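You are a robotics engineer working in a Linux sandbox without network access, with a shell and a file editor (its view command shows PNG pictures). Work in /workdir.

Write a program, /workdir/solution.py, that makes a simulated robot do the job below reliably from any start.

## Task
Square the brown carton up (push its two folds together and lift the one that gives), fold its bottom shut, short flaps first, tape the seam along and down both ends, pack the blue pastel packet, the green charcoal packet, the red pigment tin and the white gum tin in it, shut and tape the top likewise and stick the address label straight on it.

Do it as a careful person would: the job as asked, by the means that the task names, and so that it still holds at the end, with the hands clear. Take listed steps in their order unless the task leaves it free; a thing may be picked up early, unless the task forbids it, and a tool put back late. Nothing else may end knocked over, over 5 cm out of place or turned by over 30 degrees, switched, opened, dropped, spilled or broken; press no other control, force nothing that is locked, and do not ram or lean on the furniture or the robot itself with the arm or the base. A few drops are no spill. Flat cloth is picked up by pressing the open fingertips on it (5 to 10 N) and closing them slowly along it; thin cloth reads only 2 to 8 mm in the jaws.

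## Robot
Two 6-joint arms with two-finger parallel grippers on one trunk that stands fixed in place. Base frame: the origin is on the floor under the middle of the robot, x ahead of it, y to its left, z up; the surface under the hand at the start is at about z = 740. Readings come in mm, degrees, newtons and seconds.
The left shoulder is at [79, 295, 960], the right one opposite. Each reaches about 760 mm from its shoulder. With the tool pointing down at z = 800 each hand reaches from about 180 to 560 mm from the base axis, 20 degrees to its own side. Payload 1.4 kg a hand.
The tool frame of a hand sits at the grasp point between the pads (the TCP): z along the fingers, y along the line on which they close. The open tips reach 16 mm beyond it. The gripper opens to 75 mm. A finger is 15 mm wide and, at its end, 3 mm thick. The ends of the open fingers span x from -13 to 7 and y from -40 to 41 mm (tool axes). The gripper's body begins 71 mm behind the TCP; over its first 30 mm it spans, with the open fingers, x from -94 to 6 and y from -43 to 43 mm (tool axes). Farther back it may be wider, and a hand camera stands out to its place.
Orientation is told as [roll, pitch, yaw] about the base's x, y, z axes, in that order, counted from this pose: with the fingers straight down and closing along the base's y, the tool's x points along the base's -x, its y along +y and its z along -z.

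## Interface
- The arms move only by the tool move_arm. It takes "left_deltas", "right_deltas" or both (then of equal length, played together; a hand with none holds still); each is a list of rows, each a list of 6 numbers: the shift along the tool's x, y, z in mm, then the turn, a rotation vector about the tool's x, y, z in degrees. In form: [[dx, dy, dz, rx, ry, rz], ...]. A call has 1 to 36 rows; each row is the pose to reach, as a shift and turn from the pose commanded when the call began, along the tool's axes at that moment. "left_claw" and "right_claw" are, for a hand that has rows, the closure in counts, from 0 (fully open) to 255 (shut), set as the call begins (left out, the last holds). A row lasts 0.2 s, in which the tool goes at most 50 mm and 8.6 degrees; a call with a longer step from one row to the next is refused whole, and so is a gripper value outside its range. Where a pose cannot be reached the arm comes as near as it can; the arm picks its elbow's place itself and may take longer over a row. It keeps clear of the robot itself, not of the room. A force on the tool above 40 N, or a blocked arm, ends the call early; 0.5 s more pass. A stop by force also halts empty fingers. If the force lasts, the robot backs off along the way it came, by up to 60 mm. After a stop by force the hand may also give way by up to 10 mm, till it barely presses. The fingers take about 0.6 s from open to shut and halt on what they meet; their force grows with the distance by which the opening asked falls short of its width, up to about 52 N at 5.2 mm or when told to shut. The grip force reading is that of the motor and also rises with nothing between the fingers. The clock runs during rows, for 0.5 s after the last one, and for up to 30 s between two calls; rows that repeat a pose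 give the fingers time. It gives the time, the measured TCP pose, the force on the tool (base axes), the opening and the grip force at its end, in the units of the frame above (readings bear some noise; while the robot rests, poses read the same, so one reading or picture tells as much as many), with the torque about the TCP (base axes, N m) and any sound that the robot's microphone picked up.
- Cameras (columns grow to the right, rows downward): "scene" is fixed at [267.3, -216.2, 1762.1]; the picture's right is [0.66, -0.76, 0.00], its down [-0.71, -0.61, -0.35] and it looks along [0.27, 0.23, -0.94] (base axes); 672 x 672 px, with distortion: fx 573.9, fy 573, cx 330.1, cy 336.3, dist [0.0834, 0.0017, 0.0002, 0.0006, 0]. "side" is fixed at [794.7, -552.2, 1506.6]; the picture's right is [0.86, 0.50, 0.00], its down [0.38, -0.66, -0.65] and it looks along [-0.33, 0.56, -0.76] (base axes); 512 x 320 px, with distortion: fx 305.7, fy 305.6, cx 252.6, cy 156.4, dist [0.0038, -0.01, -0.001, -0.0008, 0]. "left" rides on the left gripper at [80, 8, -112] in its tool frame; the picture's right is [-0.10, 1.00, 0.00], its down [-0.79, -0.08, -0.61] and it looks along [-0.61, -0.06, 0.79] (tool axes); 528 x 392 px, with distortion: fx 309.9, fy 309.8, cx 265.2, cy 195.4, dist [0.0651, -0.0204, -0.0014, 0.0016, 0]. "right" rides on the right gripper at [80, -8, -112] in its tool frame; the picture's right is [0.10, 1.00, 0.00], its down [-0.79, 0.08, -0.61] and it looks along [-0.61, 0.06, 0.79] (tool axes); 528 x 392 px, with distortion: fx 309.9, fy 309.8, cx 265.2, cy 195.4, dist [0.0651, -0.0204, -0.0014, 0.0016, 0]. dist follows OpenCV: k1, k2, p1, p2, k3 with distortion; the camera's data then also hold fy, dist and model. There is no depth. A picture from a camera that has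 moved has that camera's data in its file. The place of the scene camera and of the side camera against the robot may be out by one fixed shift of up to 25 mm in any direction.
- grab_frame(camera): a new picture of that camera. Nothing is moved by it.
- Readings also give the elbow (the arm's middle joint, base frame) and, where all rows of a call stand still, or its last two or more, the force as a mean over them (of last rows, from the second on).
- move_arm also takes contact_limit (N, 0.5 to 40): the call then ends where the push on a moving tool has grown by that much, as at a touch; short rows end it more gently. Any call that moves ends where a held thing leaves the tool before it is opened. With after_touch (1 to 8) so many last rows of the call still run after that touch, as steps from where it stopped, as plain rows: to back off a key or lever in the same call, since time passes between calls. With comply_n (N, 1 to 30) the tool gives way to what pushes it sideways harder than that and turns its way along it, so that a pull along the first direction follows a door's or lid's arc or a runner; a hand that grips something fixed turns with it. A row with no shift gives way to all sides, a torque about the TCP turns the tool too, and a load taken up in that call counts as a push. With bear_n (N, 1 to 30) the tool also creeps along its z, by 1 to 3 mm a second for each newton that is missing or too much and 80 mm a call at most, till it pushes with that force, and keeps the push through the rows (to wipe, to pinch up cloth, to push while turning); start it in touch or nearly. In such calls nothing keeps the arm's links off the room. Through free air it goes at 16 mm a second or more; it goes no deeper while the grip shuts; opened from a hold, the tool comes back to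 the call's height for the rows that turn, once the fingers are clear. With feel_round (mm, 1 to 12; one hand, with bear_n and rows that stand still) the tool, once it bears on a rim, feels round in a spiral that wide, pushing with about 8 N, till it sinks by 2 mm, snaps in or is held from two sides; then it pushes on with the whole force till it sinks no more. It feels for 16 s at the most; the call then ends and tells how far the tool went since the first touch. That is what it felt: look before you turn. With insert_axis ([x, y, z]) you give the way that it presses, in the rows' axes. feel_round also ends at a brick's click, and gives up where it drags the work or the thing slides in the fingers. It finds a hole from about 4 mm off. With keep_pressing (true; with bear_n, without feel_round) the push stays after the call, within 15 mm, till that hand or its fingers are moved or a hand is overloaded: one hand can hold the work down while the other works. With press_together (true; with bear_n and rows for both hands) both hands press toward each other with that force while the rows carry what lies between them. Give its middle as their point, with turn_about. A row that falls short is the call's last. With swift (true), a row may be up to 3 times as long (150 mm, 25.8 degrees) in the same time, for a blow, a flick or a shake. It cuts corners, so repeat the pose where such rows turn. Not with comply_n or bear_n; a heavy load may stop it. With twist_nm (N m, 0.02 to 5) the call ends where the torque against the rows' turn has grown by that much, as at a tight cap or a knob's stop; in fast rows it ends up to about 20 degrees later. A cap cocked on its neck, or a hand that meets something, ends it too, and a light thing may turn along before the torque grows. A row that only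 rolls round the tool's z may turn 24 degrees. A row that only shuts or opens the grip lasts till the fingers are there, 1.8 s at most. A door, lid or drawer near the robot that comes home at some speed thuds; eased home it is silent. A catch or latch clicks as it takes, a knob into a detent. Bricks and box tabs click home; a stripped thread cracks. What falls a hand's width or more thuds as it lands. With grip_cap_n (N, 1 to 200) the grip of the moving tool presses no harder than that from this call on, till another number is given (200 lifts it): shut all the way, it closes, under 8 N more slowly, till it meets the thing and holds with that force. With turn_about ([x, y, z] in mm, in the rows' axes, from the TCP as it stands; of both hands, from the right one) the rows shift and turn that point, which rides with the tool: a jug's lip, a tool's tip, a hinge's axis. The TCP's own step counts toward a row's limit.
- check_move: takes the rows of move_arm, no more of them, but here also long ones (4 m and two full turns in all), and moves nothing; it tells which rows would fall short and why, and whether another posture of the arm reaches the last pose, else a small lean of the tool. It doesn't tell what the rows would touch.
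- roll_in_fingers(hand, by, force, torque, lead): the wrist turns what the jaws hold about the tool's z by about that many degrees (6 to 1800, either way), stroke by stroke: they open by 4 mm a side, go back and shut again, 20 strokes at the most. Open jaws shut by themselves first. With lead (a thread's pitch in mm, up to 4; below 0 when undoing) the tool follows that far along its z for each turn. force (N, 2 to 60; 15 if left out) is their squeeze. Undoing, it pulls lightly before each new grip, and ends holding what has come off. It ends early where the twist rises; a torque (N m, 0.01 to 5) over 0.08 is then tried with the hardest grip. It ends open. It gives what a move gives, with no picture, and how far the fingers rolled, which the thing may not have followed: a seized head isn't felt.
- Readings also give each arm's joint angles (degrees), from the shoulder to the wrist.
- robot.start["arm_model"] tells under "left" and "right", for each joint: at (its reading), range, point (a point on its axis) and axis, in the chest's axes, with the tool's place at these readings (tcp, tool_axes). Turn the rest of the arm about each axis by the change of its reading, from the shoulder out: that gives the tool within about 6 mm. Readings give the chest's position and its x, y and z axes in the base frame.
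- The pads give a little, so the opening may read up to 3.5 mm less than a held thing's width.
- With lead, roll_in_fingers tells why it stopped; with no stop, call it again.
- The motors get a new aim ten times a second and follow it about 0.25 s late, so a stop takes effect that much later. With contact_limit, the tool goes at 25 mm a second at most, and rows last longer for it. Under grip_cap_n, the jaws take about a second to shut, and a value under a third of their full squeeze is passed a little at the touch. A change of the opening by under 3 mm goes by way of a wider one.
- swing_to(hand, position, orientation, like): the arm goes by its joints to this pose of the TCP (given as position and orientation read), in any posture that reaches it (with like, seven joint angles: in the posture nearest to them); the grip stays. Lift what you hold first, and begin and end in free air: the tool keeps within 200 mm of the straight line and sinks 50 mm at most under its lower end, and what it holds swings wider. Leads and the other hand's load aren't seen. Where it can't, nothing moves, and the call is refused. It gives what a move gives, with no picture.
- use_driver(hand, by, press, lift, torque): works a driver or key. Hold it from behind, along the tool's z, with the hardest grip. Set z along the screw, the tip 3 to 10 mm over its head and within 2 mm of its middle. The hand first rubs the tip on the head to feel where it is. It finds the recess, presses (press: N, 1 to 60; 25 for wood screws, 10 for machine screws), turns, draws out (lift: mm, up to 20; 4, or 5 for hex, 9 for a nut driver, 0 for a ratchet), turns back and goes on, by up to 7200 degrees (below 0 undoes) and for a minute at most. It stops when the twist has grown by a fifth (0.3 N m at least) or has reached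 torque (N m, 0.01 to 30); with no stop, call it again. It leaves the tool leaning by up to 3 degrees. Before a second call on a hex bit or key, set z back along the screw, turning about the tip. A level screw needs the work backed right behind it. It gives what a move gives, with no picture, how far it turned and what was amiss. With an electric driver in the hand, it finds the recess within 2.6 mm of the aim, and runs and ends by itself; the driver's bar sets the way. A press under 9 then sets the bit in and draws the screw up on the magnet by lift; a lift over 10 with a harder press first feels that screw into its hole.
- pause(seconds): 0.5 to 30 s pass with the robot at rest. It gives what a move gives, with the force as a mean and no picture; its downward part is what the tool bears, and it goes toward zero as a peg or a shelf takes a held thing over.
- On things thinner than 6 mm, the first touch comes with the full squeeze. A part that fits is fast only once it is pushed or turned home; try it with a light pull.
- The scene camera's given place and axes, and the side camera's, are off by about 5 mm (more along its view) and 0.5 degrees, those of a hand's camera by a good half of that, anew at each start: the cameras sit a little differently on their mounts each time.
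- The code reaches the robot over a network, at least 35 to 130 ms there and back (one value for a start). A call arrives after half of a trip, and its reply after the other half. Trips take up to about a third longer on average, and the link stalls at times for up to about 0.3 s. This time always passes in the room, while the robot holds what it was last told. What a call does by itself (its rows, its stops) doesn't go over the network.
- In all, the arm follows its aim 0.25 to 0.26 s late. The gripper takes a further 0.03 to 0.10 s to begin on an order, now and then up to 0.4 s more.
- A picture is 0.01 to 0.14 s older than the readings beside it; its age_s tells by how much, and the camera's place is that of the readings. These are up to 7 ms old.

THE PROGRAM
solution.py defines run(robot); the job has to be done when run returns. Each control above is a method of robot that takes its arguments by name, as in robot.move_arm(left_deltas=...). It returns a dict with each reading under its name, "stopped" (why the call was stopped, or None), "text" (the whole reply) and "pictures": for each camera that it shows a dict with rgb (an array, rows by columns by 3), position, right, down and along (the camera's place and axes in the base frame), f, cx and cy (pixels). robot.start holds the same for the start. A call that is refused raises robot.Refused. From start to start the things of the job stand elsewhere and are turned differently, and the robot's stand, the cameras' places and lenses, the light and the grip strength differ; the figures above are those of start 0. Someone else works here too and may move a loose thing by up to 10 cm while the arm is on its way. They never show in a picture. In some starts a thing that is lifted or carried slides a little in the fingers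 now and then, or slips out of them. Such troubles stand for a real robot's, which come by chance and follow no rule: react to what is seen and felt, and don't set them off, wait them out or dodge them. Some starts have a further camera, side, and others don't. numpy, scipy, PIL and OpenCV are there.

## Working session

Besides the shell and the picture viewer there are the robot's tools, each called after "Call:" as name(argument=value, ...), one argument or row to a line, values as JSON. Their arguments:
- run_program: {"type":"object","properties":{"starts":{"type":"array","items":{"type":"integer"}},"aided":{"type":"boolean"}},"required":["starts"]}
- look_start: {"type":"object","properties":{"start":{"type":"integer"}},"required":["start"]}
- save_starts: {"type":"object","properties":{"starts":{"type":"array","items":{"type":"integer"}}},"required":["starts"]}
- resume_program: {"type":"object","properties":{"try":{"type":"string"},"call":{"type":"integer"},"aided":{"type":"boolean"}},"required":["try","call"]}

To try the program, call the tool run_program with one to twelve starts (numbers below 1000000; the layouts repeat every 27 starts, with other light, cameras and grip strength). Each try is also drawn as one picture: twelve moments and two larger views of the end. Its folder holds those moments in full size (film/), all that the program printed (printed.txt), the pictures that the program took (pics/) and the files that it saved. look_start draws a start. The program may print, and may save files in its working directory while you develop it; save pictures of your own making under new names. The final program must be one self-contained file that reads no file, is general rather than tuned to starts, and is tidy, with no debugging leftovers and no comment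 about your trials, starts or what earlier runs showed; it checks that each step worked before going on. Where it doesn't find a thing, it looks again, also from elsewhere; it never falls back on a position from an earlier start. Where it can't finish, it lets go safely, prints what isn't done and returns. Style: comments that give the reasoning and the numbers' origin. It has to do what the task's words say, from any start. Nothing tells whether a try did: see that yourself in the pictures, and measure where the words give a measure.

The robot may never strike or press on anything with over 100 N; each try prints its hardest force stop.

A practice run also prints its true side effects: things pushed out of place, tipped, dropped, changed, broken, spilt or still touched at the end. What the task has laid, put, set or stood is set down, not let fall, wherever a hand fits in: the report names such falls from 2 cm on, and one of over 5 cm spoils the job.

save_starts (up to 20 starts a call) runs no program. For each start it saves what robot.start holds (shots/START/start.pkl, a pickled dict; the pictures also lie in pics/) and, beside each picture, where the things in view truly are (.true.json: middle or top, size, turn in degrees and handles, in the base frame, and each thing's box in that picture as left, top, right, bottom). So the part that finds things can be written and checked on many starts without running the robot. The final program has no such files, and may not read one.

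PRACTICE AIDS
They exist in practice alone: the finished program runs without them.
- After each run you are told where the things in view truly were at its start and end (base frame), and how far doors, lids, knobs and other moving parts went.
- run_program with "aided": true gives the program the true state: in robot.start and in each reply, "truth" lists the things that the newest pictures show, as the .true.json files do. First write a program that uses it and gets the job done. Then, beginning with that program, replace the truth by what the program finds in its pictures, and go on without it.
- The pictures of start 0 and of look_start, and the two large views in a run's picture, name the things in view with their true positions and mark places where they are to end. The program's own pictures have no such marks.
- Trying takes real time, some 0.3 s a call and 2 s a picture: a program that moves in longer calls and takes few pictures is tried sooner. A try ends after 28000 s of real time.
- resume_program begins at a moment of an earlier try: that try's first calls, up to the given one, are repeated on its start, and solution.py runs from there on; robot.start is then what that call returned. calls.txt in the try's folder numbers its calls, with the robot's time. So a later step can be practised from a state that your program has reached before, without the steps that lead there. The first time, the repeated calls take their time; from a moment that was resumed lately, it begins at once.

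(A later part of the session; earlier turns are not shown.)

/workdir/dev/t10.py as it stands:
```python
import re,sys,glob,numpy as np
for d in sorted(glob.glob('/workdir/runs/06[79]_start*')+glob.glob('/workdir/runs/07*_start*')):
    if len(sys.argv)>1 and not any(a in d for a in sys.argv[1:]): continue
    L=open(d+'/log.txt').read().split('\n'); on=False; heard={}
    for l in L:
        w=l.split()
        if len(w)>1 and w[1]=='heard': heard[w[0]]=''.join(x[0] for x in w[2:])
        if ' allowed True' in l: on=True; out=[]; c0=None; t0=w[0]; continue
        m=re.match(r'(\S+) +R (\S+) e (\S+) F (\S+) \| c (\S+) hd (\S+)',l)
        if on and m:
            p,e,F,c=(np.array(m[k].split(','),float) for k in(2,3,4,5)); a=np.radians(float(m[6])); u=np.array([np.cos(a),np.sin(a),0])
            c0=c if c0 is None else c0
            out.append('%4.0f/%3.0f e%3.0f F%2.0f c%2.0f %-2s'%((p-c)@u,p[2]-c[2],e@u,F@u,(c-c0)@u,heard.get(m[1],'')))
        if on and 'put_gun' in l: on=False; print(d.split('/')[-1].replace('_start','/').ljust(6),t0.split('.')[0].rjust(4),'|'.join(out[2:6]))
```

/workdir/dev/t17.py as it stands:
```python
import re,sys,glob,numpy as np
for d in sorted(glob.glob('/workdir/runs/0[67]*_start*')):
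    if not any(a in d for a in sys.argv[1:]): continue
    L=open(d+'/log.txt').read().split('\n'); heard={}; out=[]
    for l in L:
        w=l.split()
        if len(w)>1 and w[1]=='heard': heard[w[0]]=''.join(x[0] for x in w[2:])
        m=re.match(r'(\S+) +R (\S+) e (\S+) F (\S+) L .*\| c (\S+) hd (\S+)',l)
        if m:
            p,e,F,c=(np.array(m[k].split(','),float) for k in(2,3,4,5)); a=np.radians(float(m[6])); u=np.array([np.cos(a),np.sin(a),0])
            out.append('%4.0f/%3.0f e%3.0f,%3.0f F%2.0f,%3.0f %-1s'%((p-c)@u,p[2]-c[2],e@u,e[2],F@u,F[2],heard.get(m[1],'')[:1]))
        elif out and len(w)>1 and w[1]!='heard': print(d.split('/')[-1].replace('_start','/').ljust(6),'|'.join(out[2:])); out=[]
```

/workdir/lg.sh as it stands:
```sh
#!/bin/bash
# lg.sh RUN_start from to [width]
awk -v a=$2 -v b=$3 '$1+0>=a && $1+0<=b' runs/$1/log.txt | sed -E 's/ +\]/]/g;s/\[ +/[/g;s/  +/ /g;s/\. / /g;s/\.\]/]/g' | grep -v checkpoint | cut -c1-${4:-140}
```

```bash
cd /workdir && cat src/75_opening.py; python dev/t10.py 074; python dev/t17.py 074
```

```text
# ---------------------------------------------------------------- making the carton up

# Where the fingertips press on the flat carton to slide it: on its two upper walls, well apart.
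FLAT_TIPS = {"left": vec((-40, 20, 11)), "right": vec((190, 20, 13))}


def lay_out(scene):
    """Bring the flat carton to where both hands can get at its folds."""
    for _ in range(3):
        now, best = squaring_merit(scene, tuple(map(np.array, zip(scene.things["carton"].pose, scene.squaring_spot))))
        if now > best - 0.7:
            return
        drag(scene, "carton", FLAT_TIPS, scene.squaring_spot, 6)


def carton_guesses(scene):
    return dict.fromkeys([scene.things["carton"], *scene.carton_doubts])


def see_carton(scene, shift=10, corner=3, flaps=10, hands=HANDS, from_here=False):
    """Fit the carton to a picture from each of the hands, and to further ones if those leave a doubt."""
    old, views = scene.things["carton"], []
    spread = np.r_[shift, shift, 0, 0, 0, shift / 2.5, corner, np.zeros(4), np.full(4, flaps)]
    points = outline_of(old)[::3]
    for count, hand in enumerate(3 * hands):
        stay = from_here and count < len(hands)
        views.append(scene.picture(hand) if stay else scene.look(hand, points, distances=(300, 480), unlike=views))
        if count + 1 >= len(hands):
            # A fit only reaches some 20 degrees from where it begins, so the other possible states are tried too.
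            # Little shows of a flap that is folded in, so it takes more than a few points to overrule the expected state.
            fits = [scene.eyes.fit(guess, views, spread) for guess in carton_guesses(scene)]
            found = max(fits, key=lambda fit: fit.support + 8 * (fit is fits[0]))
            if found.share > 0.5:
                scene.things["carton"], scene.carton_doubts = found, []
                return found
    scene.carton_doubts = scene.carton_doubts or [old]
    raise GiveUp("the carton was not seen as expected")


def find_carton(scene):
    """Find the carton anew after a mishap, in whichever of its possible states fits best."""
    guesses, views = carton_guesses(scene), []
    points = np.vstack([outline_of(guess) for guess in guesses])
    low, high = points.min(0) - 50, points.max(0) + 30
    room = Room([*scene.parts("carton"), fixed(block(*np.c_[low, high].ravel()))])
    for hand in 2 * HANDS:
        scene.step_aside(*HANDS)
        for _ in range(2):
            views.append(scene.look(hand, points[::len(points) // 24], room, distances=(350, 520), unlike=views))
        fits = []
        for guess in guesses:
            spread = np.r_[20, 20, 0, 0, 0, 8, 10, np.zeros(4), np.full(4, 15 * (guess.build is carton_parts))]
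            nearby = next(candidates(scene.eyes, views, guess, np.arange(-32, 33, 8), scene.edges, scene.parts("carton")))[0]
            fits += [scene.eyes.fit(start, views, spread) for start in (guess, nearby)]
        found = max(fits, key=lambda fit: fit.support)
        if found.share > 0.5 and len(views) > 2:
            scene.things["carton"], scene.carton_doubts = found, []
            return
    raise GiveUp("the carton was not found")


# The push that turns the walls is great while they lie flat and falls as they rise: corner angles and newtons.
OPENING_PUSH = np.array([(0, 25), (10, 22), (20, 15), (30, 8), (45, 4), (60, 2), (75, 1), (108, 1), (114, 0)])
# Slid so far to the right, the carton stays clear of the feeder and within the right hand's reach as it leans over.
SLIDE = 110


def fold_goal(thing, hand, angle, slide=0, up=0, out=0, share=1):
    """Where a hand works on its fold of the lying carton at a corner angle, and its push."""
    u, v, _ = thing.axes.T
    push = -SIDE[hand] * np.interp(angle, *OPENING_PUSH.T) * u
    if hand == "left":
        # It holds the left fold back till the wall above that begins to lean over it.
        along, height = np.interp(angle, [108, 120, 135], [-123, -193, -263]), np.interp(angle, [108, 120, 135], [3, 63, 133])
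        lean, down = np.interp(angle, [85, 100], [35, 48]), np.interp(angle, [20, 35], [3, 1]) * (slide == 0)
        up += 12 * (slide > 0)
    else:
        # Leaning over the fold, the finger keeps it from riding up and off the tip.
        along, height = WIDTH * vec(*cs(angle)) + (115, np.interp(angle, [0, 10, 95, 135], [3, -10, -8, -14]))
        lean, down = np.interp(angle, [20, 85, 110, 135], [25, 10, 30, 35]), 2 * ramp(angle, 70, 100)
    # Once it is off the table, the right hand also points away from the robot, which eases its reach.
    forward = 20 * ramp(angle, 30, 75) * (hand == "right")
    return Goal(thing.place + (along + slide + SIDE[hand] * out) * u + (height + up) * Z,
                turn(v, -lean) @ axes_from(-Z, -v) @ about(1, -forward), share * (push - down * Z))


def squared(thing):
    """The lying carton as it comes to rest after it has been pressed open."""
    return thing.changed(np.r_[0.85 * SLIDE * thing.axes[:, 0], 0, 0, 0, 88 - thing.shape[CORNER], np.zeros(8)])


def press_open(scene, widest):
    """Push the two folds together and lead the right one, which gives, up and over to the widest angle."""
    body, start = scene.body, scene.things["carton"].shape[CORNER] - FLAT_CORNER

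    def goals(angle, **changes):
        return {hand: fold_goal(scene.things["carton"], hand, angle, **changes) for hand in HANDS}

    def follow(*stages):
        body.move({hand: [stage[hand] for stage in stages] for hand in HANDS}, rows=3)

    def lag():
        return sum(SIDE[hand] * (body.pose(hand)[0] - body.aim(hand).place) @ u for hand in HANDS)

    u = scene.things["carton"].axes[:, 0]
    scene.carton_doubts = [scene.things["carton"].changed(np.r_[share * SLIDE * u, 0, 0, 0, corner - start, np.zeros(8)])
                           for corner, share in ((0, 0), (25, 0), (55, 0), (85, 0.8))]
    body.travel(goals(start, up=70, out=17), scene.room(), dict.fromkeys(HANDS, 75))
    if not scene.confirm("carton", *HANDS):
        raise GiveUp("the carton was no longer in its place")
    body.move(goals(start, up=20, out=17, share=0), dict.fromkeys(HANDS, 0), step=12)
    body.settle(*HANDS)
    # The fingertips feel for the table, so as to catch folds that are only 7 mm thick.
    body.move({hand: goal._replace(force=-2 * Z) for hand, goal in goals(start, out=17).items()}, rows=6)
    follow(goals(start, share=0.2), goals(start, share=0.6), goals(start))
    follow(*[goals(max(angle, start)) for angle in (10, 20, 30, 45, 60, 75, 85)])
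    # A stiff carton is first lifted flat; the hands then lag, and press the harder till it gives.
    for share in (1, 4, 7, 10):
        if lag() > 40:
            follow(goals(85, share=share))
    if abs(lag()) > 45:
        raise GiveUp("the carton did not open between the fingertips")
    follow(*[goals(85, slide=slide) for slide in (1, SLIDE / 2, SLIDE)])
    follow(*[goals(angle, slide=SLIDE) for angle in (95, 108, 114, 120, (120 + widest) / 2, widest)])
    body.wait(4)
    body.move({"right": [goals(angle, slide=SLIDE, up=out / 2, out=out, share=0)["right"]
                         for angle, out in ((120, 0), (105, 5), (90, 15), (80, 50))]})
    scene.things["carton"] = squared(scene.things["carton"])


def standing(pose, corner, lower, upper):
    """The carton with an open or shut end on a table pose; lower and upper are the folds of short and long flaps."""
    foot = HEIGHT / 2 + (FLAP if lower[1] == 0 else BOARD)
    return Thing(carton_parts, (pose[0] + foot * Z, pose[1]), np.r_[corner, lower[::-1] * 2, upper[::-1] * 2])


def swing_up(thing, spot, along, pitch):
    """Poses of the fingertips as they stand the lying carton on the spot, holding its flap 30 mm from the edge."""
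    tilts, pivot = np.r_[0:91:10, 90], vec(0, HEIGHT / 2 + FLAP, 0)
    hinge = vec(WIDTH * cs(thing.shape[CORNER])[0] + along, -HEIGHT / 2, WIDTH + 1.5 * BOARD)
    # The wrist's range has them bend the flap out at first and in at the end, which about cancels.
    axes = about(0, -np.r_[np.linspace(pitch, 78, 10), 62]) @ axes_from(Y, X)
    tips = about(0, -tilts) @ (hinge - pivot) - (FLAP - 30) * axes[:, :, 2]
    # In the last pose they have let go and drawn back.
    tips[-1] = tips[-2] + 44 * Z
    # The edge that the carton turns on would jam if pushed, so it is drawn and lifted to its place in the first half.
    tips[:, 2] += np.interp(tilts, [10, 30, 50, 60, 80], [0, 8, 8, 4, 0])
    begin, end = chained(thing.pose, (pivot, np.eye(3))), chained(spot, (-(WIDTH / 2 + BOARD) * Y, np.eye(3)))
    places, axes = chained(stepped(begin, np.outer(ramp(tilts, 0, 50), pose_step(begin, end))), (tips, axes))
    # In the first pose the open jaws stand off the flap's edge.
    before = places[0] - 38 * thing.axes[:, 1] + (11 - (FLAP - 30) * cs(pitch)[1]) * Z
    return np.vstack([before, places]), axes[np.r_[0, :len(axes)]]


def stand_up(scene):
    """Lift the squared carton by its upper near flap, so that it swings over and stands on its top flaps."""
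    body, thing, room = scene.body, scene.things["carton"], scene.room("carton")
    choices, scores = [], []
    # It is set down as near to the folding spot as the right hand reaches.
    for right, along, pitch in zip(*grid(np.arange(0, 241, 20), np.arange(-60, 61, 30), [32, 40, 46])):
        spot = scene.folding_spot[0] - right * Y, scene.folding_spot[1]
        choices.append((spot, *swing_up(thing, spot, along, pitch)))
        scores.append(ease(body.arms["right"], *choices[-1][1:], room).min()
                      - right / 160 - pitch / 20 - (abs(along) > 30) - (pitch > 40))
    spot, places, axes = choices[best_of(scores, "lift the carton by its flap")[0]]
    body.travel({"left": ASIDE, "right": Goal(places[0], axes[0])}, scene.room(), {"right": 57})
    body.settle("right")
    body.move({"right": Goal(places[0] + 32 * thing.axes[:, 1] - 11 * Z)}, step=10)
    body.move({"right": Goal(places[1])}, {"right": 0}, rows=6, grip_cap_n=200)
    if not 0.5 < body.opening("right") < 7:
        raise GiveUp("the flap to lift the carton by was missed")
    scene.carton_doubts = [thing, standing(spot, thing.shape[CORNER], (0, 0), (0, 0))]
    body.move({"right": map(Goal, places[2:-1], axes[2:-1])}, step=15)
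    scene.things["carton"] = scene.carton_doubts[-1]
    body.grip("right", 45)
    body.move({"right": Goal(places[-1], axes[-1])}, step=15)
074/27  488 -136/ 37 e  1 F-2 c 0 r |-121/ 33 e  4 F 5 c 0 r |-121/ 29 e  4 F 5 c 0   |-121/  2 e  2 F 5 c 0 r 
074/27 1021 -129/ 34 e  6 F-2 c 0 r |-119/ 35 e  4 F 6 c 0 r |-118/ 31 e  4 F 6 c 0   |-119/  5 e  3 F 6 c 0 r 
074/30  440 -139/ 36 e -1 F-2 c 0 r |-122/ 31 e  4 F 7 c 0 r |-122/ 29 e  3 F 7 c 0 r |-123/  2 e  2 F 3 c 1 r 
074/30  945 -140/ 34 e  0 F-1 c 0 r |-123/ 33 e  5 F 7 c 0 r |-122/ 30 e  4 F 7 c 0   |-123/  4 e  2 F 7 c 0 r 
074/32  517 -125/ 39 e  5 F-1 c 0 r |-118/ 35 e  1 F 7 c 1 r |-118/ 31 e -0 F 7 c 1 r |-119/  2 e -1 F 3 c 1 r 
074/33  457 -130/ 39 e  6 F-2 c 0 r |-121/ 35 e  4 F 6 c 0 r |-120/ 33 e  3 F 7 c 0   |-121/  2 e  2 F 6 c 0 r 
074/33  959 -133/ 35 e  2 F-1 c 0 r |-121/ 34 e  2 F 7 c 0 r |-121/ 31 e  2 F 8 c 0   |-121/  9 e  2 F 7 c 0 r 
074/34  477 -136/ 33 e  4 F-2 c-0 r |-125/ 36 e  3 F 5 c-0 r |-125/ 32 e  3 F 6 c-0   |-124/  5 e  2 F 4 c-0 r 
074/34 1078 -131/ 34 e  2 F-1 c 0 r |-122/ 37 e  0 F 7 c 0 r |-122/ 32 e -1 F 7 c 0 r |-122/  4 e -1 F 7 c 0 r 
074/44  515 -117/ 37 e -2 F-0 c 0 r | -98/ 35 e  5 F 6 c 0 r | -97/ 32 e  3 F 6 c 0 r | -98/  7 e  2 F 7 c 0 r 
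074/44 1025 -108/ 33 e  6 F-2 c 0 r |-100/ 35 e  2 F 7 c 0 r |-100/ 33 e  2 F 7 c 0   |-100/  5 e  2 F 6 c 0 r 
074/27  138/ 39 e -2, -3 F-5, -3 r| 114/ 68 e -0, -3 F 0, -3 r| 108/ 60 e  9, -7 F-1, -9  | -13/ 57 e  3, -9 F-1, -9 r
074/27  135/ 38 e -4, -6 F-5, -3 r| 112/ 68 e  0, -4 F-1, -3 r| 106/ 60 e  8, -8 F-1, -8  |  -9/ 58 e  8,-10 F 0, -8 r
074/30  138/ 40 e -1, -3 F-4, -2 r| 111/ 72 e -1,  1 F 0, -3 r| 103/ 58 e  6, -9 F 0, -8  | -14/ 58 e  2, -9 F 0, -6 r
074/30  132/ 43 e -3, -1 F-4, -3 r| 108/ 72 e -0,  0 F-1, -3  |  97/ 57 e  4,-11 F 0, -7 r| -14/ 56 e  6,-12 F 0, -8 r
074/32  148/ 38 e -2, -5 F-5, -2 r| 120/ 66 e -2, -5 F 0, -3  | 117/ 60 e 10, -6 F-0, -9 r|   2/ 61 e  8, -5 F 0, -9 r
074/33  136/ 40 e -1, -2 F-5, -4 r| 114/ 69 e  2, -1 F-1, -5 r| 108/ 57 e 12, -9 F-1, -8  |  -4/ 56 e 13,-10 F-1, -9 r
074/33  137/ 41 e -3, -3 F-5, -3 r| 111/ 71 e -1, -1 F 0, -3 r| 109/ 59 e 11, -9 F-1, -8  |  -7/ 58 e  8,-10 F 0, -7 r
074/34  135/ 41 e -2, -1 F-5, -2 r| 107/ 72 e -2,  1 F 0, -3  | 106/ 59 e 11, -8 F-0, -7 r| -11/ 59 e  9, -7 F-0, -8 r
074/34  137/ 43 e -3, -1 F-4, -2 r| 112/ 70 e -2, -2 F-1, -3 r| 107/ 60 e  8, -8 F 0, -7  | -11/ 59 e  4, -9 F 0, -9 r
074/44  163/ 38 e  0, -4 F-5, -2 r| 133/ 70 e -4,  0 F-1, -3 r| 132/ 56 e 10,-11 F-1, -7  |  17/ 56 e  9,-10 F-1, -8 r
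074/44  160/ 39 e -1, -4 F-4, -1 r| 131/ 66 e -4, -5 F 0, -3 r| 133/ 58 e 13, -9 F-1, -8  |  15/ 58 e  8, -9 F-1, -6 r
```

```bash
cd /workdir && awk '$1>845&&$1<872' runs/074_start32/moves.txt | cut -c1-230; ./lg.sh 074_start32 822 872 220; echo; awk '$1>295&&$1<318' runs/074_start51/moves.txt | cut -c1-230; ./lg.sh 074_start51 257 316 220;  echo; awk '$1>316&&$1<400' runs/074_start35/moves.txt | cut -c1-230; ./lg.sh 074_start35 316 420 200
```

```text
850.0 travel<look L 304,-38,1080 e 1,0,0 F -1,1,0 ft -1,1,-3 o 0 lag 13 q3 84;
853.2 travel<look R 351,-261,972 e 0,0,2 F 0,0,-2 ft 4,0,2 o 0 lag 9 q3 109;
862.0 travel<crease L 459,116,906 e 0,0,1 F 0,-1,0 ft -5,2,-2 o 0 lag 11 q3 81; R 456,-180,905 e 0,1,0 F 0,1,0 ft -5,-1,-2 o 0 lag 6 q3 83;
863.2 crease<fold_flaps L 461,102,906 e 2,1,1 F 0,-1,-2 ft -6,1,-1 o 0 lag 9 q3 80; R 457,-168,904 e 1,-2,-1 F 0,1,-3 ft -3,-2,-1 o 0 lag 6 q3 83;
864.6 crease<fold_flaps L 462,94,906 e 2,25,4 F 1,-8,-8 ft -8,11,3 o 0 lag 38 q3 76; R 456,-160,904 e 1,-26,2 F 1,9,-10 ft -5,-10,6 o 0 lag 36 q3 82;
866.0 crease<fold_flaps L 461,93,906 e 1,49,18 F 2,-14,-19 ft -8,16,12 o 0 lag 69 q3 72; R 456,-159,905 e 1,-50,17 F 2,14,-20 ft -4,-16,16 o 0 lag 67 q3 81;
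867.4 crease<fold_flaps L 460,94,902 e 0,63,38 F 1,-15,-25 ft -7,19,24 o 0 lag 91 q3 66; R 455,-160,900 e 1,-65,36 F 3,16,-30 ft -7,-20,26 o 0 lag 87 q3 80;
868.9 crease<fold_flaps L 463,98,905 e 0,0,0 F 0,0,-1 ft 0,2,2 o 0 lag 0 q3 66; R 463,-166,904 e 0,0,0 F 0,0,-1 ft -1,-2,0 o 0 lag 0 q3 82;
869.9 draw_back<recover L 463,100,904 e 1,1,-1 F 0,-1,-6 ft 0,2,4 o 0 lag 11 q3 66; R 463,-165,903 e 0,0,-1 F 1,1,-4 ft -2,-2,3 o 0 lag 11 q3 82;
871.2 grip<draw_back L 466,100,904 e 4,2,-2 F 0,-1,-5 ft 1,2,6 o 15 lag 11 q3 66;
822.7 fit 1 share 0.51 [437.2 114.9 765.4] -90.2 moved [-0.8 0.6 -3.6] 
822.7 pack the goods | c 455,111,792 hd -91 up 0,100,0 bbf=90 ftf=3 lbf=90 lw=88 rw=88
822.7 > carry_carton
853.2 fit 2 share 0.51 [457.5 -32.4 794] -90.9 moved [-2.5 -0.2 0] [91.6 90 90 90 90 2 4.1 5.2 0]
853.2 fit 2 share 0.00 [468.3 118.1 794] -90.2 moved [0 0 0] [92.1 90 90 90 90 2 4.1 5.2 0]
853.2 > crease
868.9 STOP stopped in row 4 (right hand): the force on the tool passed its limit at 43 N (the readings are from after the stop); the commanded pose is now the measured one [] [array([24., 38., 0., 66., 71., 70., -59]), a
868.9 ! crease a move was stopped: stopped in row 4 (right hand): the force on the tool passed its limit at 43 N (the readings are from after the stop); the commanded pose is now the measured one
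868.9 > recover

300.0 travel<crease L 409,58,989 e 0,-1,2 F 0,-1,0 ft -4,2,-3 o 0 lag 9 q3 80; R 400,-238,988 e -1,1,1 F 0,1,1 ft -4,1,-3 o 0 lag 10 q3 87;
301.1 settle<crease L 409,57,988 e 0,-2,1 F -1,0,0 ft -4,1,-2 o 0 lag 5 q3 80;
302.1 settle<crease L 408,61,988 e -1,2,0 F 0,0,-2 ft 3,-1,1 o 0 lag 8 q3 80; R 402,-240,988 e 2,-1,0 F 0,-2,0 ft -3,2,-2 o 0 lag 7 q3 86;
303.2 settle<crease L 408,58,987 e 0,0,0 F 0,-1,1 ft 4,-2,3 o 0 lag 10 q3 80; R 400,-239,988 e 0,0,0 F -1,0,2 ft 4,0,2 o 0 lag 8 q3 87;
304.5 crease<fold_flaps L 408,46,986 e 2,3,-2 F 0,-2,-2 ft -5,2,-3 o 0 lag 8 q3 80; R 404,-226,987 e 1,-3,-1 F 1,2,-3 ft -4,0,-2 o 0 lag 8 q3 86;
305.9 crease<fold_flaps L 400,18,979 e 0,7,-5 F 0,-4,-1 ft -5,4,-2 o 0 lag 17 q3 77; R 410,-199,981 e 2,-8,-3 F 1,4,-3 ft -4,-1,-2 o 0 lag 15 q3 87;
307.4 crease<fold_flaps L 389,-8,966 e -7,4,-4 F 0,-4,-2 ft 4,1,3 o 0 lag 14 q3 82; R 422,-170,971 e 10,-2,1 F 0,4,-6 ft -4,-4,1 o 0 lag 10 q3 87;
308.8 crease<fold_flaps L 389,-20,941 e -5,6,-5 F 1,-3,-5 ft -5,7,1 o 0 lag 14 q3 81; R 422,-160,944 e 7,-6,-3 F 0,4,-10 ft 0,-4,4 o 0 lag 19 q3 88;
310.2 crease<fold_flaps L 388,-20,927 e -6,9,7 F 2,-3,-8 ft -2,3,9 o 0 lag 36 q3 82; R 426,-155,927 e 11,-4,7 F 0,3,-11 ft 2,-2,12 o 0 lag 31 q3 93;
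311.9 crease<fold_flaps L 389,-8,927 e -7,11,31 F 2,-3,-19 ft -6,6,17 o 0 lag 61 q3 74; R 431,-162,927 e 18,-1,31 F 2,2,-20 ft 2,-2,18 o 0 lag 56 q3 99;
313.3 crease<fold_flaps L 403,14,926 e 5,17,49 F 3,-1,-25 ft -6,5,21 o 0 lag 82 q3 72; R 433,-179,923 e 22,-2,46 F 1,-3,-26 ft -2,0,22 o 0 lag 82 q3 95;
314.9 crease<fold_flaps L 407,25,931 e 0,0,0 F 0,0,-1 ft -1,2,3 o 0 lag 0 q3 72; R 434,-194,919 e 0,0,0 F 0,0,-1 ft 0,-2,4 o 0 lag 0 q3 92;
315.9 draw_back<recover L 406,24,931 e 0,-1,1 F -1,0,1 ft -2,2,2 o 0 lag 5 q3 72; R 434,-195,921 e 0,-2,2 F 0,0,-1 ft -4,-2,1 o 0 lag 2 q3 91;
317.4 grip<draw_back L 404,24,932 e -3,0,2 F 0,0,0 ft -2,2,4 o 14 lag 7 q3 71;
257.9 fit 2 share 0.60 [406.8 -150 876.5] -91.0 moved [2.8 -0 0] [89 0 0 0 0 0.6 -0.5 1.7 0.5]
257.9 fit 2 share 0.00 [458.2 -165.1 740] -90.0 moved [0 0 0] [89.2 0 0 0 0 0 0 0 0]
257.9 stand the carton up | c 400,-154,876 hd -91 up 0,-100,0 bbf=2 lw=89 rw=89
257.9 > carry_carton
290.7 fit 2 share 0.56 [404.5 -89.8 876.5] -89.6 moved [0.5 0.1 0] [80 0 0 0 0 0.6 -0.5 1.7 0.5]
290.7 fit 2 share 0.00 [406.8 -150 876.5] -91.0 moved [0 0 0] [89 0 0 0 0 0.6 -0.5 1.7 0.5]
290.7 > crease
314.9 STOP stopped in row 4 (right hand): the force on the tool passed its limit at 40 N (the readings are from after the stop); the commanded pose is now the measured one [] [array([41., 31., 0., 72., 64., 80., -54]), a
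314.9 ! crease a move was stopped: stopped in row 4 (right hand): the force on the tool passed its limit at 40 N (the readings are from after the stop); the commanded pose is now the measured one
314.9 > recover

316.6 travel<look R 292,-83,1124 e 3,-5,-1 F -5,1,2 ft 1,1,2 o 45 lag 4 q3 93;
322.2 grip<travel R 292,-82,1124 e 2,-5,-1 F -4,0,1 ft 2,-1,1 o 0 lag 4 q3 93;
326.7 travel<crease L 393,27,989 e -2,-1,2 F 0,1,1 ft -4,2,-2 o 0 lag 3 q3 73; R 400,-269,986 e 1,1,-2 F 0,-1,3 ft -4,1,-3 o 0 lag 7 q3 86;
327.7 settle<crease L 394,28,989 e -2,0,2 F 0,1,0 ft -5,1,-3 o 0 lag 5 q3 73; R 399,-268,987 e 1,2,0 F 0,-1,2 ft 4,0,2 o 0 lag 7 q3 87;
328.7 settle<crease L 396,30,986 e 1,2,-1 F 0,1,-1 ft -5,2,-2 o 0 lag 8 q3 72; R 397,-271,986 e -1,-1,-2 F -1,-1,1 ft -3,1,-2 o 0 lag 7 q3 87;
329.8 settle<crease L 399,28,988 e 3,0,0 F 0,-1,0 ft 4,-2,2 o 0 lag 3 q3 72; R 397,-270,986 e -1,0,-1 F 0,0,0 ft -3,2,-2 o 0 lag 5 q3 87;
331.0 crease<fold_flaps L 398,14,986 e 3,2,-1 F 0,-1,-1 ft -4,3,-3 o 0 lag 8 q3 71; R 398,-257,987 e 0,-2,0 F 1,1,-3 ft 4,-2,1 o 0 lag 7 q3 86;
332.6 crease<fold_flaps L 398,-7,980 e 4,14,-5 F -1,-4,-2 ft -5,9,-2 o 0 lag 21 q3 65; R 400,-234,986 e 0,-11,2 F 1,5,-5 ft 3,-5,2 o 0 lag 16 q3 88;
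334.1 crease<fold_flaps L 393,-21,957 e -1,23,-13 F -1,-6,-3 ft -4,10,-1 o 0 lag 30 q3 60; R 399,-211,966 e -1,-12,-4 F 0,7,-4 ft -4,-5,-1 o 0 lag 27 q3 87;
335.5 crease<fold_flaps L 395,-38,933 e 1,20,-14 F 0,-4,-3 ft -7,7,1 o 0 lag 23 q3 58; R 397,-198,943 e -4,-13,-3 F 1,5,-10 ft -1,-3,4 o 0 lag 16 q3 90;
336.9 crease<fold_flaps L 398,-43,911 e 5,18,-8 F 0,-3,-9 ft 0,1,4 o 0 lag 30 q3 62; R 394,-194,912 e -6,-12,-8 F 1,2,-5 ft 0,0,1 o 0 lag 8 q3 96;
338.6 crease<fold_flaps L 401,-45,908 e 7,6,12 F -1,0,-9 ft -6,5,6 o 0 lag 43 q3 60; R 396,-209,894 e -4,-17,-2 F 1,1,-9 ft 0,0,2 o 0 lag 12 q3 99;
340.0 crease<fold_flaps L 387,0,858 e -6,34,-18 F -1,0,-1 ft 0,0,1 o 0 lag 8 q3 63; R 396,-233,877 e -4,-25,0 F 1,0,-7 ft 0,-1,2 o 0 lag 10 q3 100;
341.4 crease<fold_flaps L 392,-1,866 e -2,23,-5 F -1,0,2 ft -5,4,0 o 0 lag 6 q3 58; R 395,-236,873 e -4,-18,3 F 0,0,-5 ft 0,-1,1 o 0 lag 9 q3 100;
342.9 crease<fold_flaps L 395,-9,867 e 1,16,-3 F -1,-1,1 ft -2,3,0 o 0 lag 9 q3 58; R 395,-232,873 e -5,-13,2 F 0,1,-5 ft 0,-1,1 o 0 lag 8 q3 100;
352.1 crease<fold_flaps L 395,-55,968 e 2,-3,-3 F 0,1,1 ft -6,3,-3 o 0 lag 5 q3 50; R 402,-192,972 e 2,-2,1 F 0,-1,0 ft -3,1,-2 o 0 lag 6 q3 84;
354.9 travel<look L 238,64,1011 e 2,2,-1 F 0,-1,1 ft 2,0,2 o 0 lag 3 q3 111;
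358.2 travel<look R 264,-287,976 e 0,-1,2 F -1,-1,0 ft 1,1,2 o 0 lag 9 q3 122;
363.0 travel<look L 283,19,1052 e 1,-1,-1 F -2,1,3 ft 0,5,-2 o 0 lag 5 q3 77;
374.1 travel<look R 439,-309,969 e 1,0,5 F -1,-1,0 ft 0,2,2 o 0 lag 6 q3 96;
387.1 travel<look L 373,94,1014 e -5,-1,-3 F 1,2,2 ft -5,-1,-1 o 0 lag 5 q3 89;
316.6 fit 2 share 0.60 [396.8 -121.3 876.5] -89.0 moved [4.8 -1.1 0] [87.5 0 0 0 0 0.5 0.3 1.8 -0.5]
316.6 fit 2 share 0.34 [407.4 -192.6 740] -91.3 moved [-34.9 -7.1 0] [96.4 0 0 0 0 0 -2.1 6.8 -1]
316.6 stand the carton up | c 401,-115,876 hd -90 up 0,-100,0 bbf=2 lw=87 rw=87
316.6 > crease
358.2 fit 2 share 0.00 [396.8 -121.3 876.5] -89.0 moved [0 0 0] [87.5 0 0 0 0 0.5 100.4 1.8 100.4]
358.2 fit 2 share 0.00 [396.8 -121.3 876.5] -89.0 moved [0 0 0] [87.5 0 0 0 0 0.5 53.4 1.8 100.4]
358.2 fit 2 share 0.00 [396.8 -121.3 876.5] -89.0 moved [0 0 0] [87.5 0 0 0 0 0.5 6.4 1.8 100.4]
358.2 fit 2 share 0.00 [396.8 -121.3 876.5] -89.0 moved [0 0 0] [87.5 0 0 0 0 0.5 100.4 1.8 53.4]
358.2 fit 2 share 0.00 [396.8 -121.3 876.5] -89.0 moved [0 0 0] [87.5 0 0 0 0 0.5 53.4 1.8 53.4]
358.2 fit 2 share 0.00 [396.8 -121.3 876.5] -89.0 moved [0 0 0] [87.5 0 0 0 0 0.5 6.4 1.8 53.4]
358.2 fit 2 share 0.00 [396.8 -121.3 876.5] -89.0 moved [0 0 0] [87.5 0 0 0 0 0.5 100.4 1.8 6.4]
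358.2 fit 2 share 0.00 [396.8 -121.3 876.5] -89.0 moved [0 0 0] [87.5 0 0 0 0 0.5 53.4 1.8 6.4]
358.2 fit 2 share 0.00 [396.8 -121.3 876.5] -89.0 moved [0 0 0] [87.5 0 0 0 0 0.5 6.4 1.8 6.4]
363.0 fit 3 share 0.00 [396.8 -121.3 876.5] -89.0 moved [0 0 0] [87.5 0 0 0 0 0.5 100.4 1.8 100.4]
363.0 fit 3 share 0.00 [396.8 -121.3 876.5] -89.0 moved [0 0 0] [87.5 0 0 0 0 0.5 53.4 1.8 100.4]
363.0 fit 3 share 0.00 [396.8 -121.3 876.5] -89.0 moved [0 0 0] [87.5 0 0 0 0 0.5 6.4 1.8 100.4]
363.0 fit 3 share 0.00 [396.8 -121.3 876.5] -89.0 moved [0 0 0] [87.5 0 0 0 0 0.5 100.4 1.8 53.4]
363.0 fit 3 share 0.00 [396.8 -121.3 876.5] -89.0 moved [0 0 0] [87.5 0 0 0 0 0.5 53.4 1.8 53.4]
363.0 fit 3 share 0.00 [396.8 -121.3 876.5] -89.0 moved [0 0 0] [87.5 0 0 0 0 0.5 6.4 1.8 53.4]
363.0 fit 3 share 0.00 [396.8 -121.3 876.5] -89.0 moved [0 0 0] [87.5 0 0 0 0 0.5 100.4 1.8 6.4]
363.0 fit 3 share 0.00 [396.8 -121.3 876.5] -89.0 moved [0 0 0] [87.5 0 0 0 0 0.5 53.4 1.8 6.4]
363.0 fit 3 share 0.00 [396.8 -121.3 876.5] -89.0 moved [0 0 0] [87.5 0 0 0 0 0.5 6.4 1.8 6.4]
374.1 fit 4 share 0.00 [396.8 -121.3 876.5] -89.0 moved [0 0 0] [87.5 0 0 0 0 0.5 100.4 1.8 100.4]
374.1 fit 4 share 0.00 [396.8 -121.3 876.5] -89.0 moved [0 0 0] [87.5 0 0 0 0 0.5 53.4 1.8 100.4]
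374.1 fit 4 share 0.00 [396.8 -121.3 876.5] -89.0 moved [0 0 0] [87.5 0 0 0 0 0.5 6.4 1.8 100.4]
374.1 fit 4 share 0.00 [396.8 -121.3 876.5] -89.0 moved [0 0 0] [87.5 0 0 0 0 0.5 100.4 1.8 53.4]
374.1 fit 4 share 0.00 [396.8 -121.3 876.5] -89.0 moved [0 0 0] [87.5 0 0 0 0 0.5 53.4 1.8 53.4]
374.1 fit 4 share 0.00 [396.8 -121.3 876.5] -89.0 moved [0 0 0] [87.5 0 0 0 0 0.5 6.4 1.8 53.4]
374.1 fit 4 share 0.00 [396.8 -121.3 876.5] -89.0 moved [0 0 0] [87.5 0 0 0 0 0.5 100.4 1.8 6.4]
374.1 fit 4 share 0.00 [396.8 -121.3 876.5] -89.0 moved [0 0 0] [87.5 0 0 0 0 0.5 53.4 1.8 6.4]
374.1 fit 4 share 0.00 [396.8 -121.3 876.5] -89.0 moved [0 0 0] [87.5 0 0 0 0 0.5 6.4 1.8 6.4]
387.1 fit 5 share 0.00 [396.8 -121.3 876.5] -89.0 moved [0 0 0] [87.5 0 0 0 0 0.5 100.4 1.8 100.4]
387.1 fit 5 share 0.00 [396.8 -121.3 876.5] -89.0 moved [0 0 0] [87.5 0 0 0 0 0.5 53.4 1.8 100.4]
387.1 fit 5 share 0.00 [396.8 -121.3 876.5] -89.0 moved [0 0 0] [87.5 0 0 0 0 0.5 6.4 1.8 100.4]
387.1 fit 5 share 0.00 [396.8 -121.3 876.5] -89.0 moved [0 0 0] [87.5 0 0 0 0 0.5 100.4 1.8 53.4]
387.1 fit 5 share 0.00 [396.8 -121.3 876.5] -89.0 moved [0 0 0] [87.5 0 0 0 0 0.5 53.4 1.8 53.4]
387.1 fit 5 share 0.00 [396.8 -121.3 876.5] -89.0 moved [0 0 0] [87.5 0 0 0 0 0.5 6.4 1.8 53.4]
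387.1 fit 5 share 0.00 [396.8 -121.3 876.5] -89.0 moved [0 0 0] [87.5 0 0 0 0 0.5 100.4 1.8 6.4]
387.1 fit 5 share 0.00 [396.8 -121.3 876.5] -89.0 moved [0 0 0] [87.5 0 0 0 0 0.5 53.4 1.8 6.4]
387.1 fit 5 share 0.00 [396.8 -121.3 876.5] -89.0 moved [0 0 0] [87.5 0 0 0 0 0.5 6.4 1.8 6.4]
406.3 fit 6 share 0.00 [396.8 -121.3 876.5] -89.0 moved [0 0 0] [87.5 0 0 0 0 0.5 100.4 1.8 100.4]
406.3 fit 6 share 0.00 [396.8 -121.3 876.5] -89.0 moved [0 0 0] [87.5 0 0 0 0 0.5 53.4 1.8 100.4]
406.3 fit 6 share 0.00 [396.8 -121.3 876.5] -89.0 moved [0 0 0] [87.5 0 0 0 0 0.5 6.4 1.8 100.4]
406.3 fit 6 share 0.00 [396.8 -121.3 876.5] -89.0 moved [0 0 0] [87.5 0 0 0 0 0.5 100.4 1.8 53.4]
406.3 fit 6 share 0.00 [396.8 -121.3 876.5] -89.0 moved [0 0 0] [87.5 0 0 0 0 0.5 53.4 1.8 53.4]
406.3 fit 6 share 0.00 [396.8 -121.3 876.5] -89.0 moved [0 0 0] [87.5 0 0 0 0 0.5 6.4 1.8 53.4]
406.3 fit 6 share 0.00 [396.8 -121.3 876.5] -89.0 moved [0 0 0] [87.5 0 0 0 0 0.5 100.4 1.8 6.4]
406.3 fit 6 share 0.00 [396.8 -121.3 876.5] -89.0 moved [0 0 0] [87.5 0 0 0 0 0.5 53.4 1.8 6.4]
406.3 fit 6 share 0.00 [396.8 -121.3 876.5] -89.0 moved [0 0 0] [87.5 0 0 0 0 0.5 6.4 1.8 6.4]
406.3 > recover
```

```bash
cd /workdir && cat dev/pic.py; ls runs/074_start32/film runs/074_start51/film runs/074_start35/film runs/074_start32/pics | head -70; grep -a ' c ' runs/074_start51/log.txt | tail -3 | cut -c1-200
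```

```text
import sys,glob,cv2,numpy as np,os
# pic.py RUN:t0:t1[:cams] ...  pictures between two times
ims=[]; W=int(os.environ.get('W',440))
if os.path.exists('/workdir/v/a.png'): os.remove('/workdir/v/a.png')
for a in sys.argv[1:]:
    r,t0,t1,*c=a.split(':'); d=glob.glob(f'/workdir/runs/{r}')[0]
    f=sorted([x for x in glob.glob(d+'/pics/*.png') if not x.split('/')[-1].startswith('000')],key=lambda x:int(x.split('/')[-1].split('_')[0]))
    T=[float(l.split()[1]) for l in open(d+'/calls.txt') if 'grab' in l][-len(f):]
    for x,t in zip(f,T):
        if float(t0)<=t<=float(t1) and x.split('_')[-1][0] in (c[0] if c else 'lr'):
            i=cv2.imread(x); i=cv2.resize(i[:320] if 'scene' not in x else i[130:537],(W,W*320//528),interpolation=cv2.INTER_AREA); cv2.putText(i,'%.0f %s'%(t,x.split('_')[-1][0]),(3,14),0,.5,(0,255,255),1); ims.append(i)
ims=ims[:12]; c=min(1320//W,len(ims)); ims+=[0*ims[0]]*(-len(ims)%c); cv2.imwrite('/workdir/v/a.png',np.vstack([np.hstack(ims[i:i+c]) for i in range(0,len(ims),c)]))
runs/074_start32/film:
00_0s.png
01_61s.png
02_143s.png
03_219s.png
04_328s.png
05_490s.png
06_521s.png
07_527s.png
08_578s.png
09_700s.png
10_867s.png
11_1096s.png

runs/074_start32/pics:
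000_left.json
000_left.png
000_right.json
000_right.png
000_scene.json
000_scene.png
000_side.json
000_side.png
004_right.json
004_right.png
006_right.json
006_right.png
009_right.json
009_right.png
011_right.json
011_right.png
014_right.json
014_right.png
016_right.json
016_right.png
019_right.json
019_right.png
021_right.json
021_right.png
025_left.json
025_left.png
028_left.json
028_left.png
030_left.json
030_left.png
032_left.json
032_left.png
037_left.json
037_left.png
039_left.json
039_left.png
042_left.json
042_left.png
044_left.json
044_left.png
045_scene.json
045_scene.png
047_left.json
047_left.png
068_left.json
068_left.png
089_left.json
089_left.png
105_left.json
105_left.png
120_scene.json
120_scene.png
122_left.json
122_left.png
123_right.json
169.4 clear the table | c 437,-123,774 hd -69 up 8,33,94 lw=2
229.1 square the carton up | c 449,-172,828 hd -90 up 0,0,100 lw=89 rw=89
257.9 stand the carton up | c 400,-154,876 hd -91 up 0,-100,0 bbf=2 lw=89 rw=89
```

View /workdir/runs/074_start32/film.png

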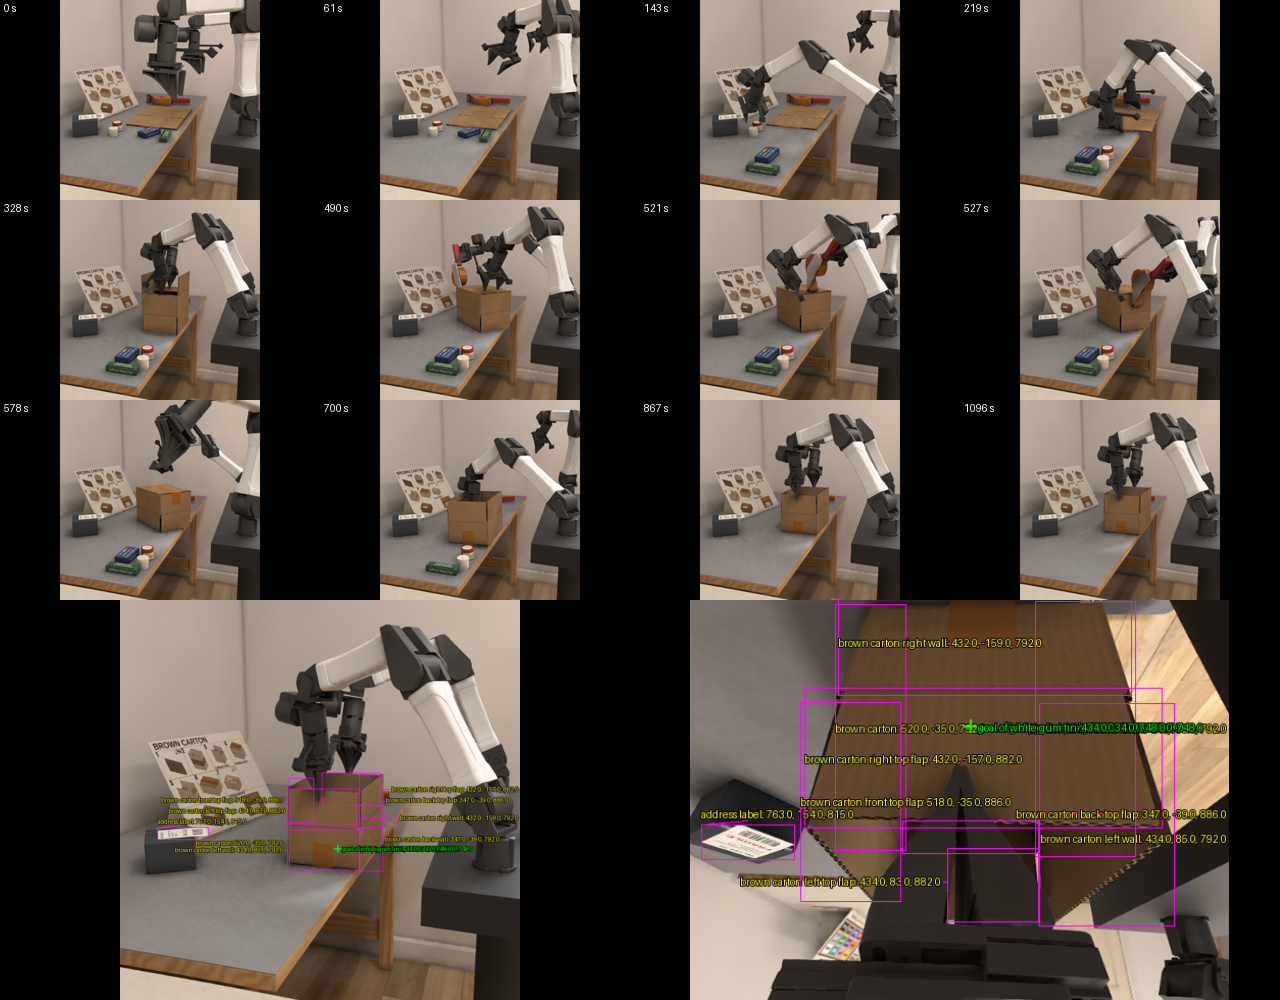

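```bash
cd /workdir && ls runs/074_start51/film runs/074_start35/film; python dev/pic.py 074_start51:280:345 074_start35:310:375; awk '$1>258&&$1<296' runs/074_start51/moves.txt | cut -c1-230
```

```text
runs/074_start35/film:
00_0s.png
01_34s.png
02_83s.png
03_111s.png
04_144s.png
05_202s.png
06_249s.png
07_336s.png
08_428s.png
09_541s.png
10_756s.png
11_820s.png

runs/074_start51/film:
00_0s.png
01_27s.png
02_53s.png
03_100s.png
04_128s.png
05_164s.png
06_199s.png
07_247s.png
08_302s.png
09_477s.png
10_612s.png
11_765s.png
260.3 grip<travel R 302,-109,1127 e 0,-2,1 F -3,0,1 ft 0,4,2 o 0 lag 6 q3 101;
271.2 travel<carry_carton L 413,-1,878 e 4,0,2 F 0,-1,-2 ft 1,0,2 o 0 lag 7 q3 134; R 404,-300,876 e 0,-1,0 F 1,2,1 ft -1,0,1 o 0 lag 5 q3 98;
272.2 settle<carry_carton L 408,0,875 e -2,0,-2 F -1,0,0 ft 3,-1,-3 o 0 lag 9 q3 134;
273.3 settle<carry_carton L 407,0,876 e -2,0,0 F -1,0,2 ft 3,0,-3 o 0 lag 12 q3 134;
274.4 settle<carry_carton L 411,-1,878 e 1,0,1 F 0,-1,-1 ft 1,1,1 o 0 lag 6 q3 134;
276.8 carry_carton<slide_to L 410,-26,882 e 1,-3,5 F 1,-7,0 ft -2,7,3 o 0 lag 11 q3 132; R 404,-275,876 e 0,3,0 F 2,7,-1 ft 0,-8,-4 o 0 lag 12 q3 104;
279.2 carry_carton<slide_to L 407,36,882 e 3,-2,5 F -2,-2,-1 ft 3,3,-3 o 0 lag 12 q3 138; R 401,-214,877 e -3,4,0 F 3,7,0 ft 2,-8,-3 o 0 lag 12 q3 118;
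281.7 carry_carton<slide_to L 404,59,876 e 0,-1,-1 F -1,3,-1 ft 1,-2,-4 o 0 lag 9 q3 140; R 404,-239,875 e 1,0,-1 F -4,-3,1 ft -2,4,2 o 0 lag 5 q3 111;
286.5 travel<look L 199,75,1054 e 3,-4,-1 F -1,3,2 ft 0,0,-3 o 0 lag 9 q3 112;
290.7 travel<look R 276,-75,1069 e 0,0,1 F -1,0,-1 ft 0,-1,-3 o 0 lag 8 q3 91;
```

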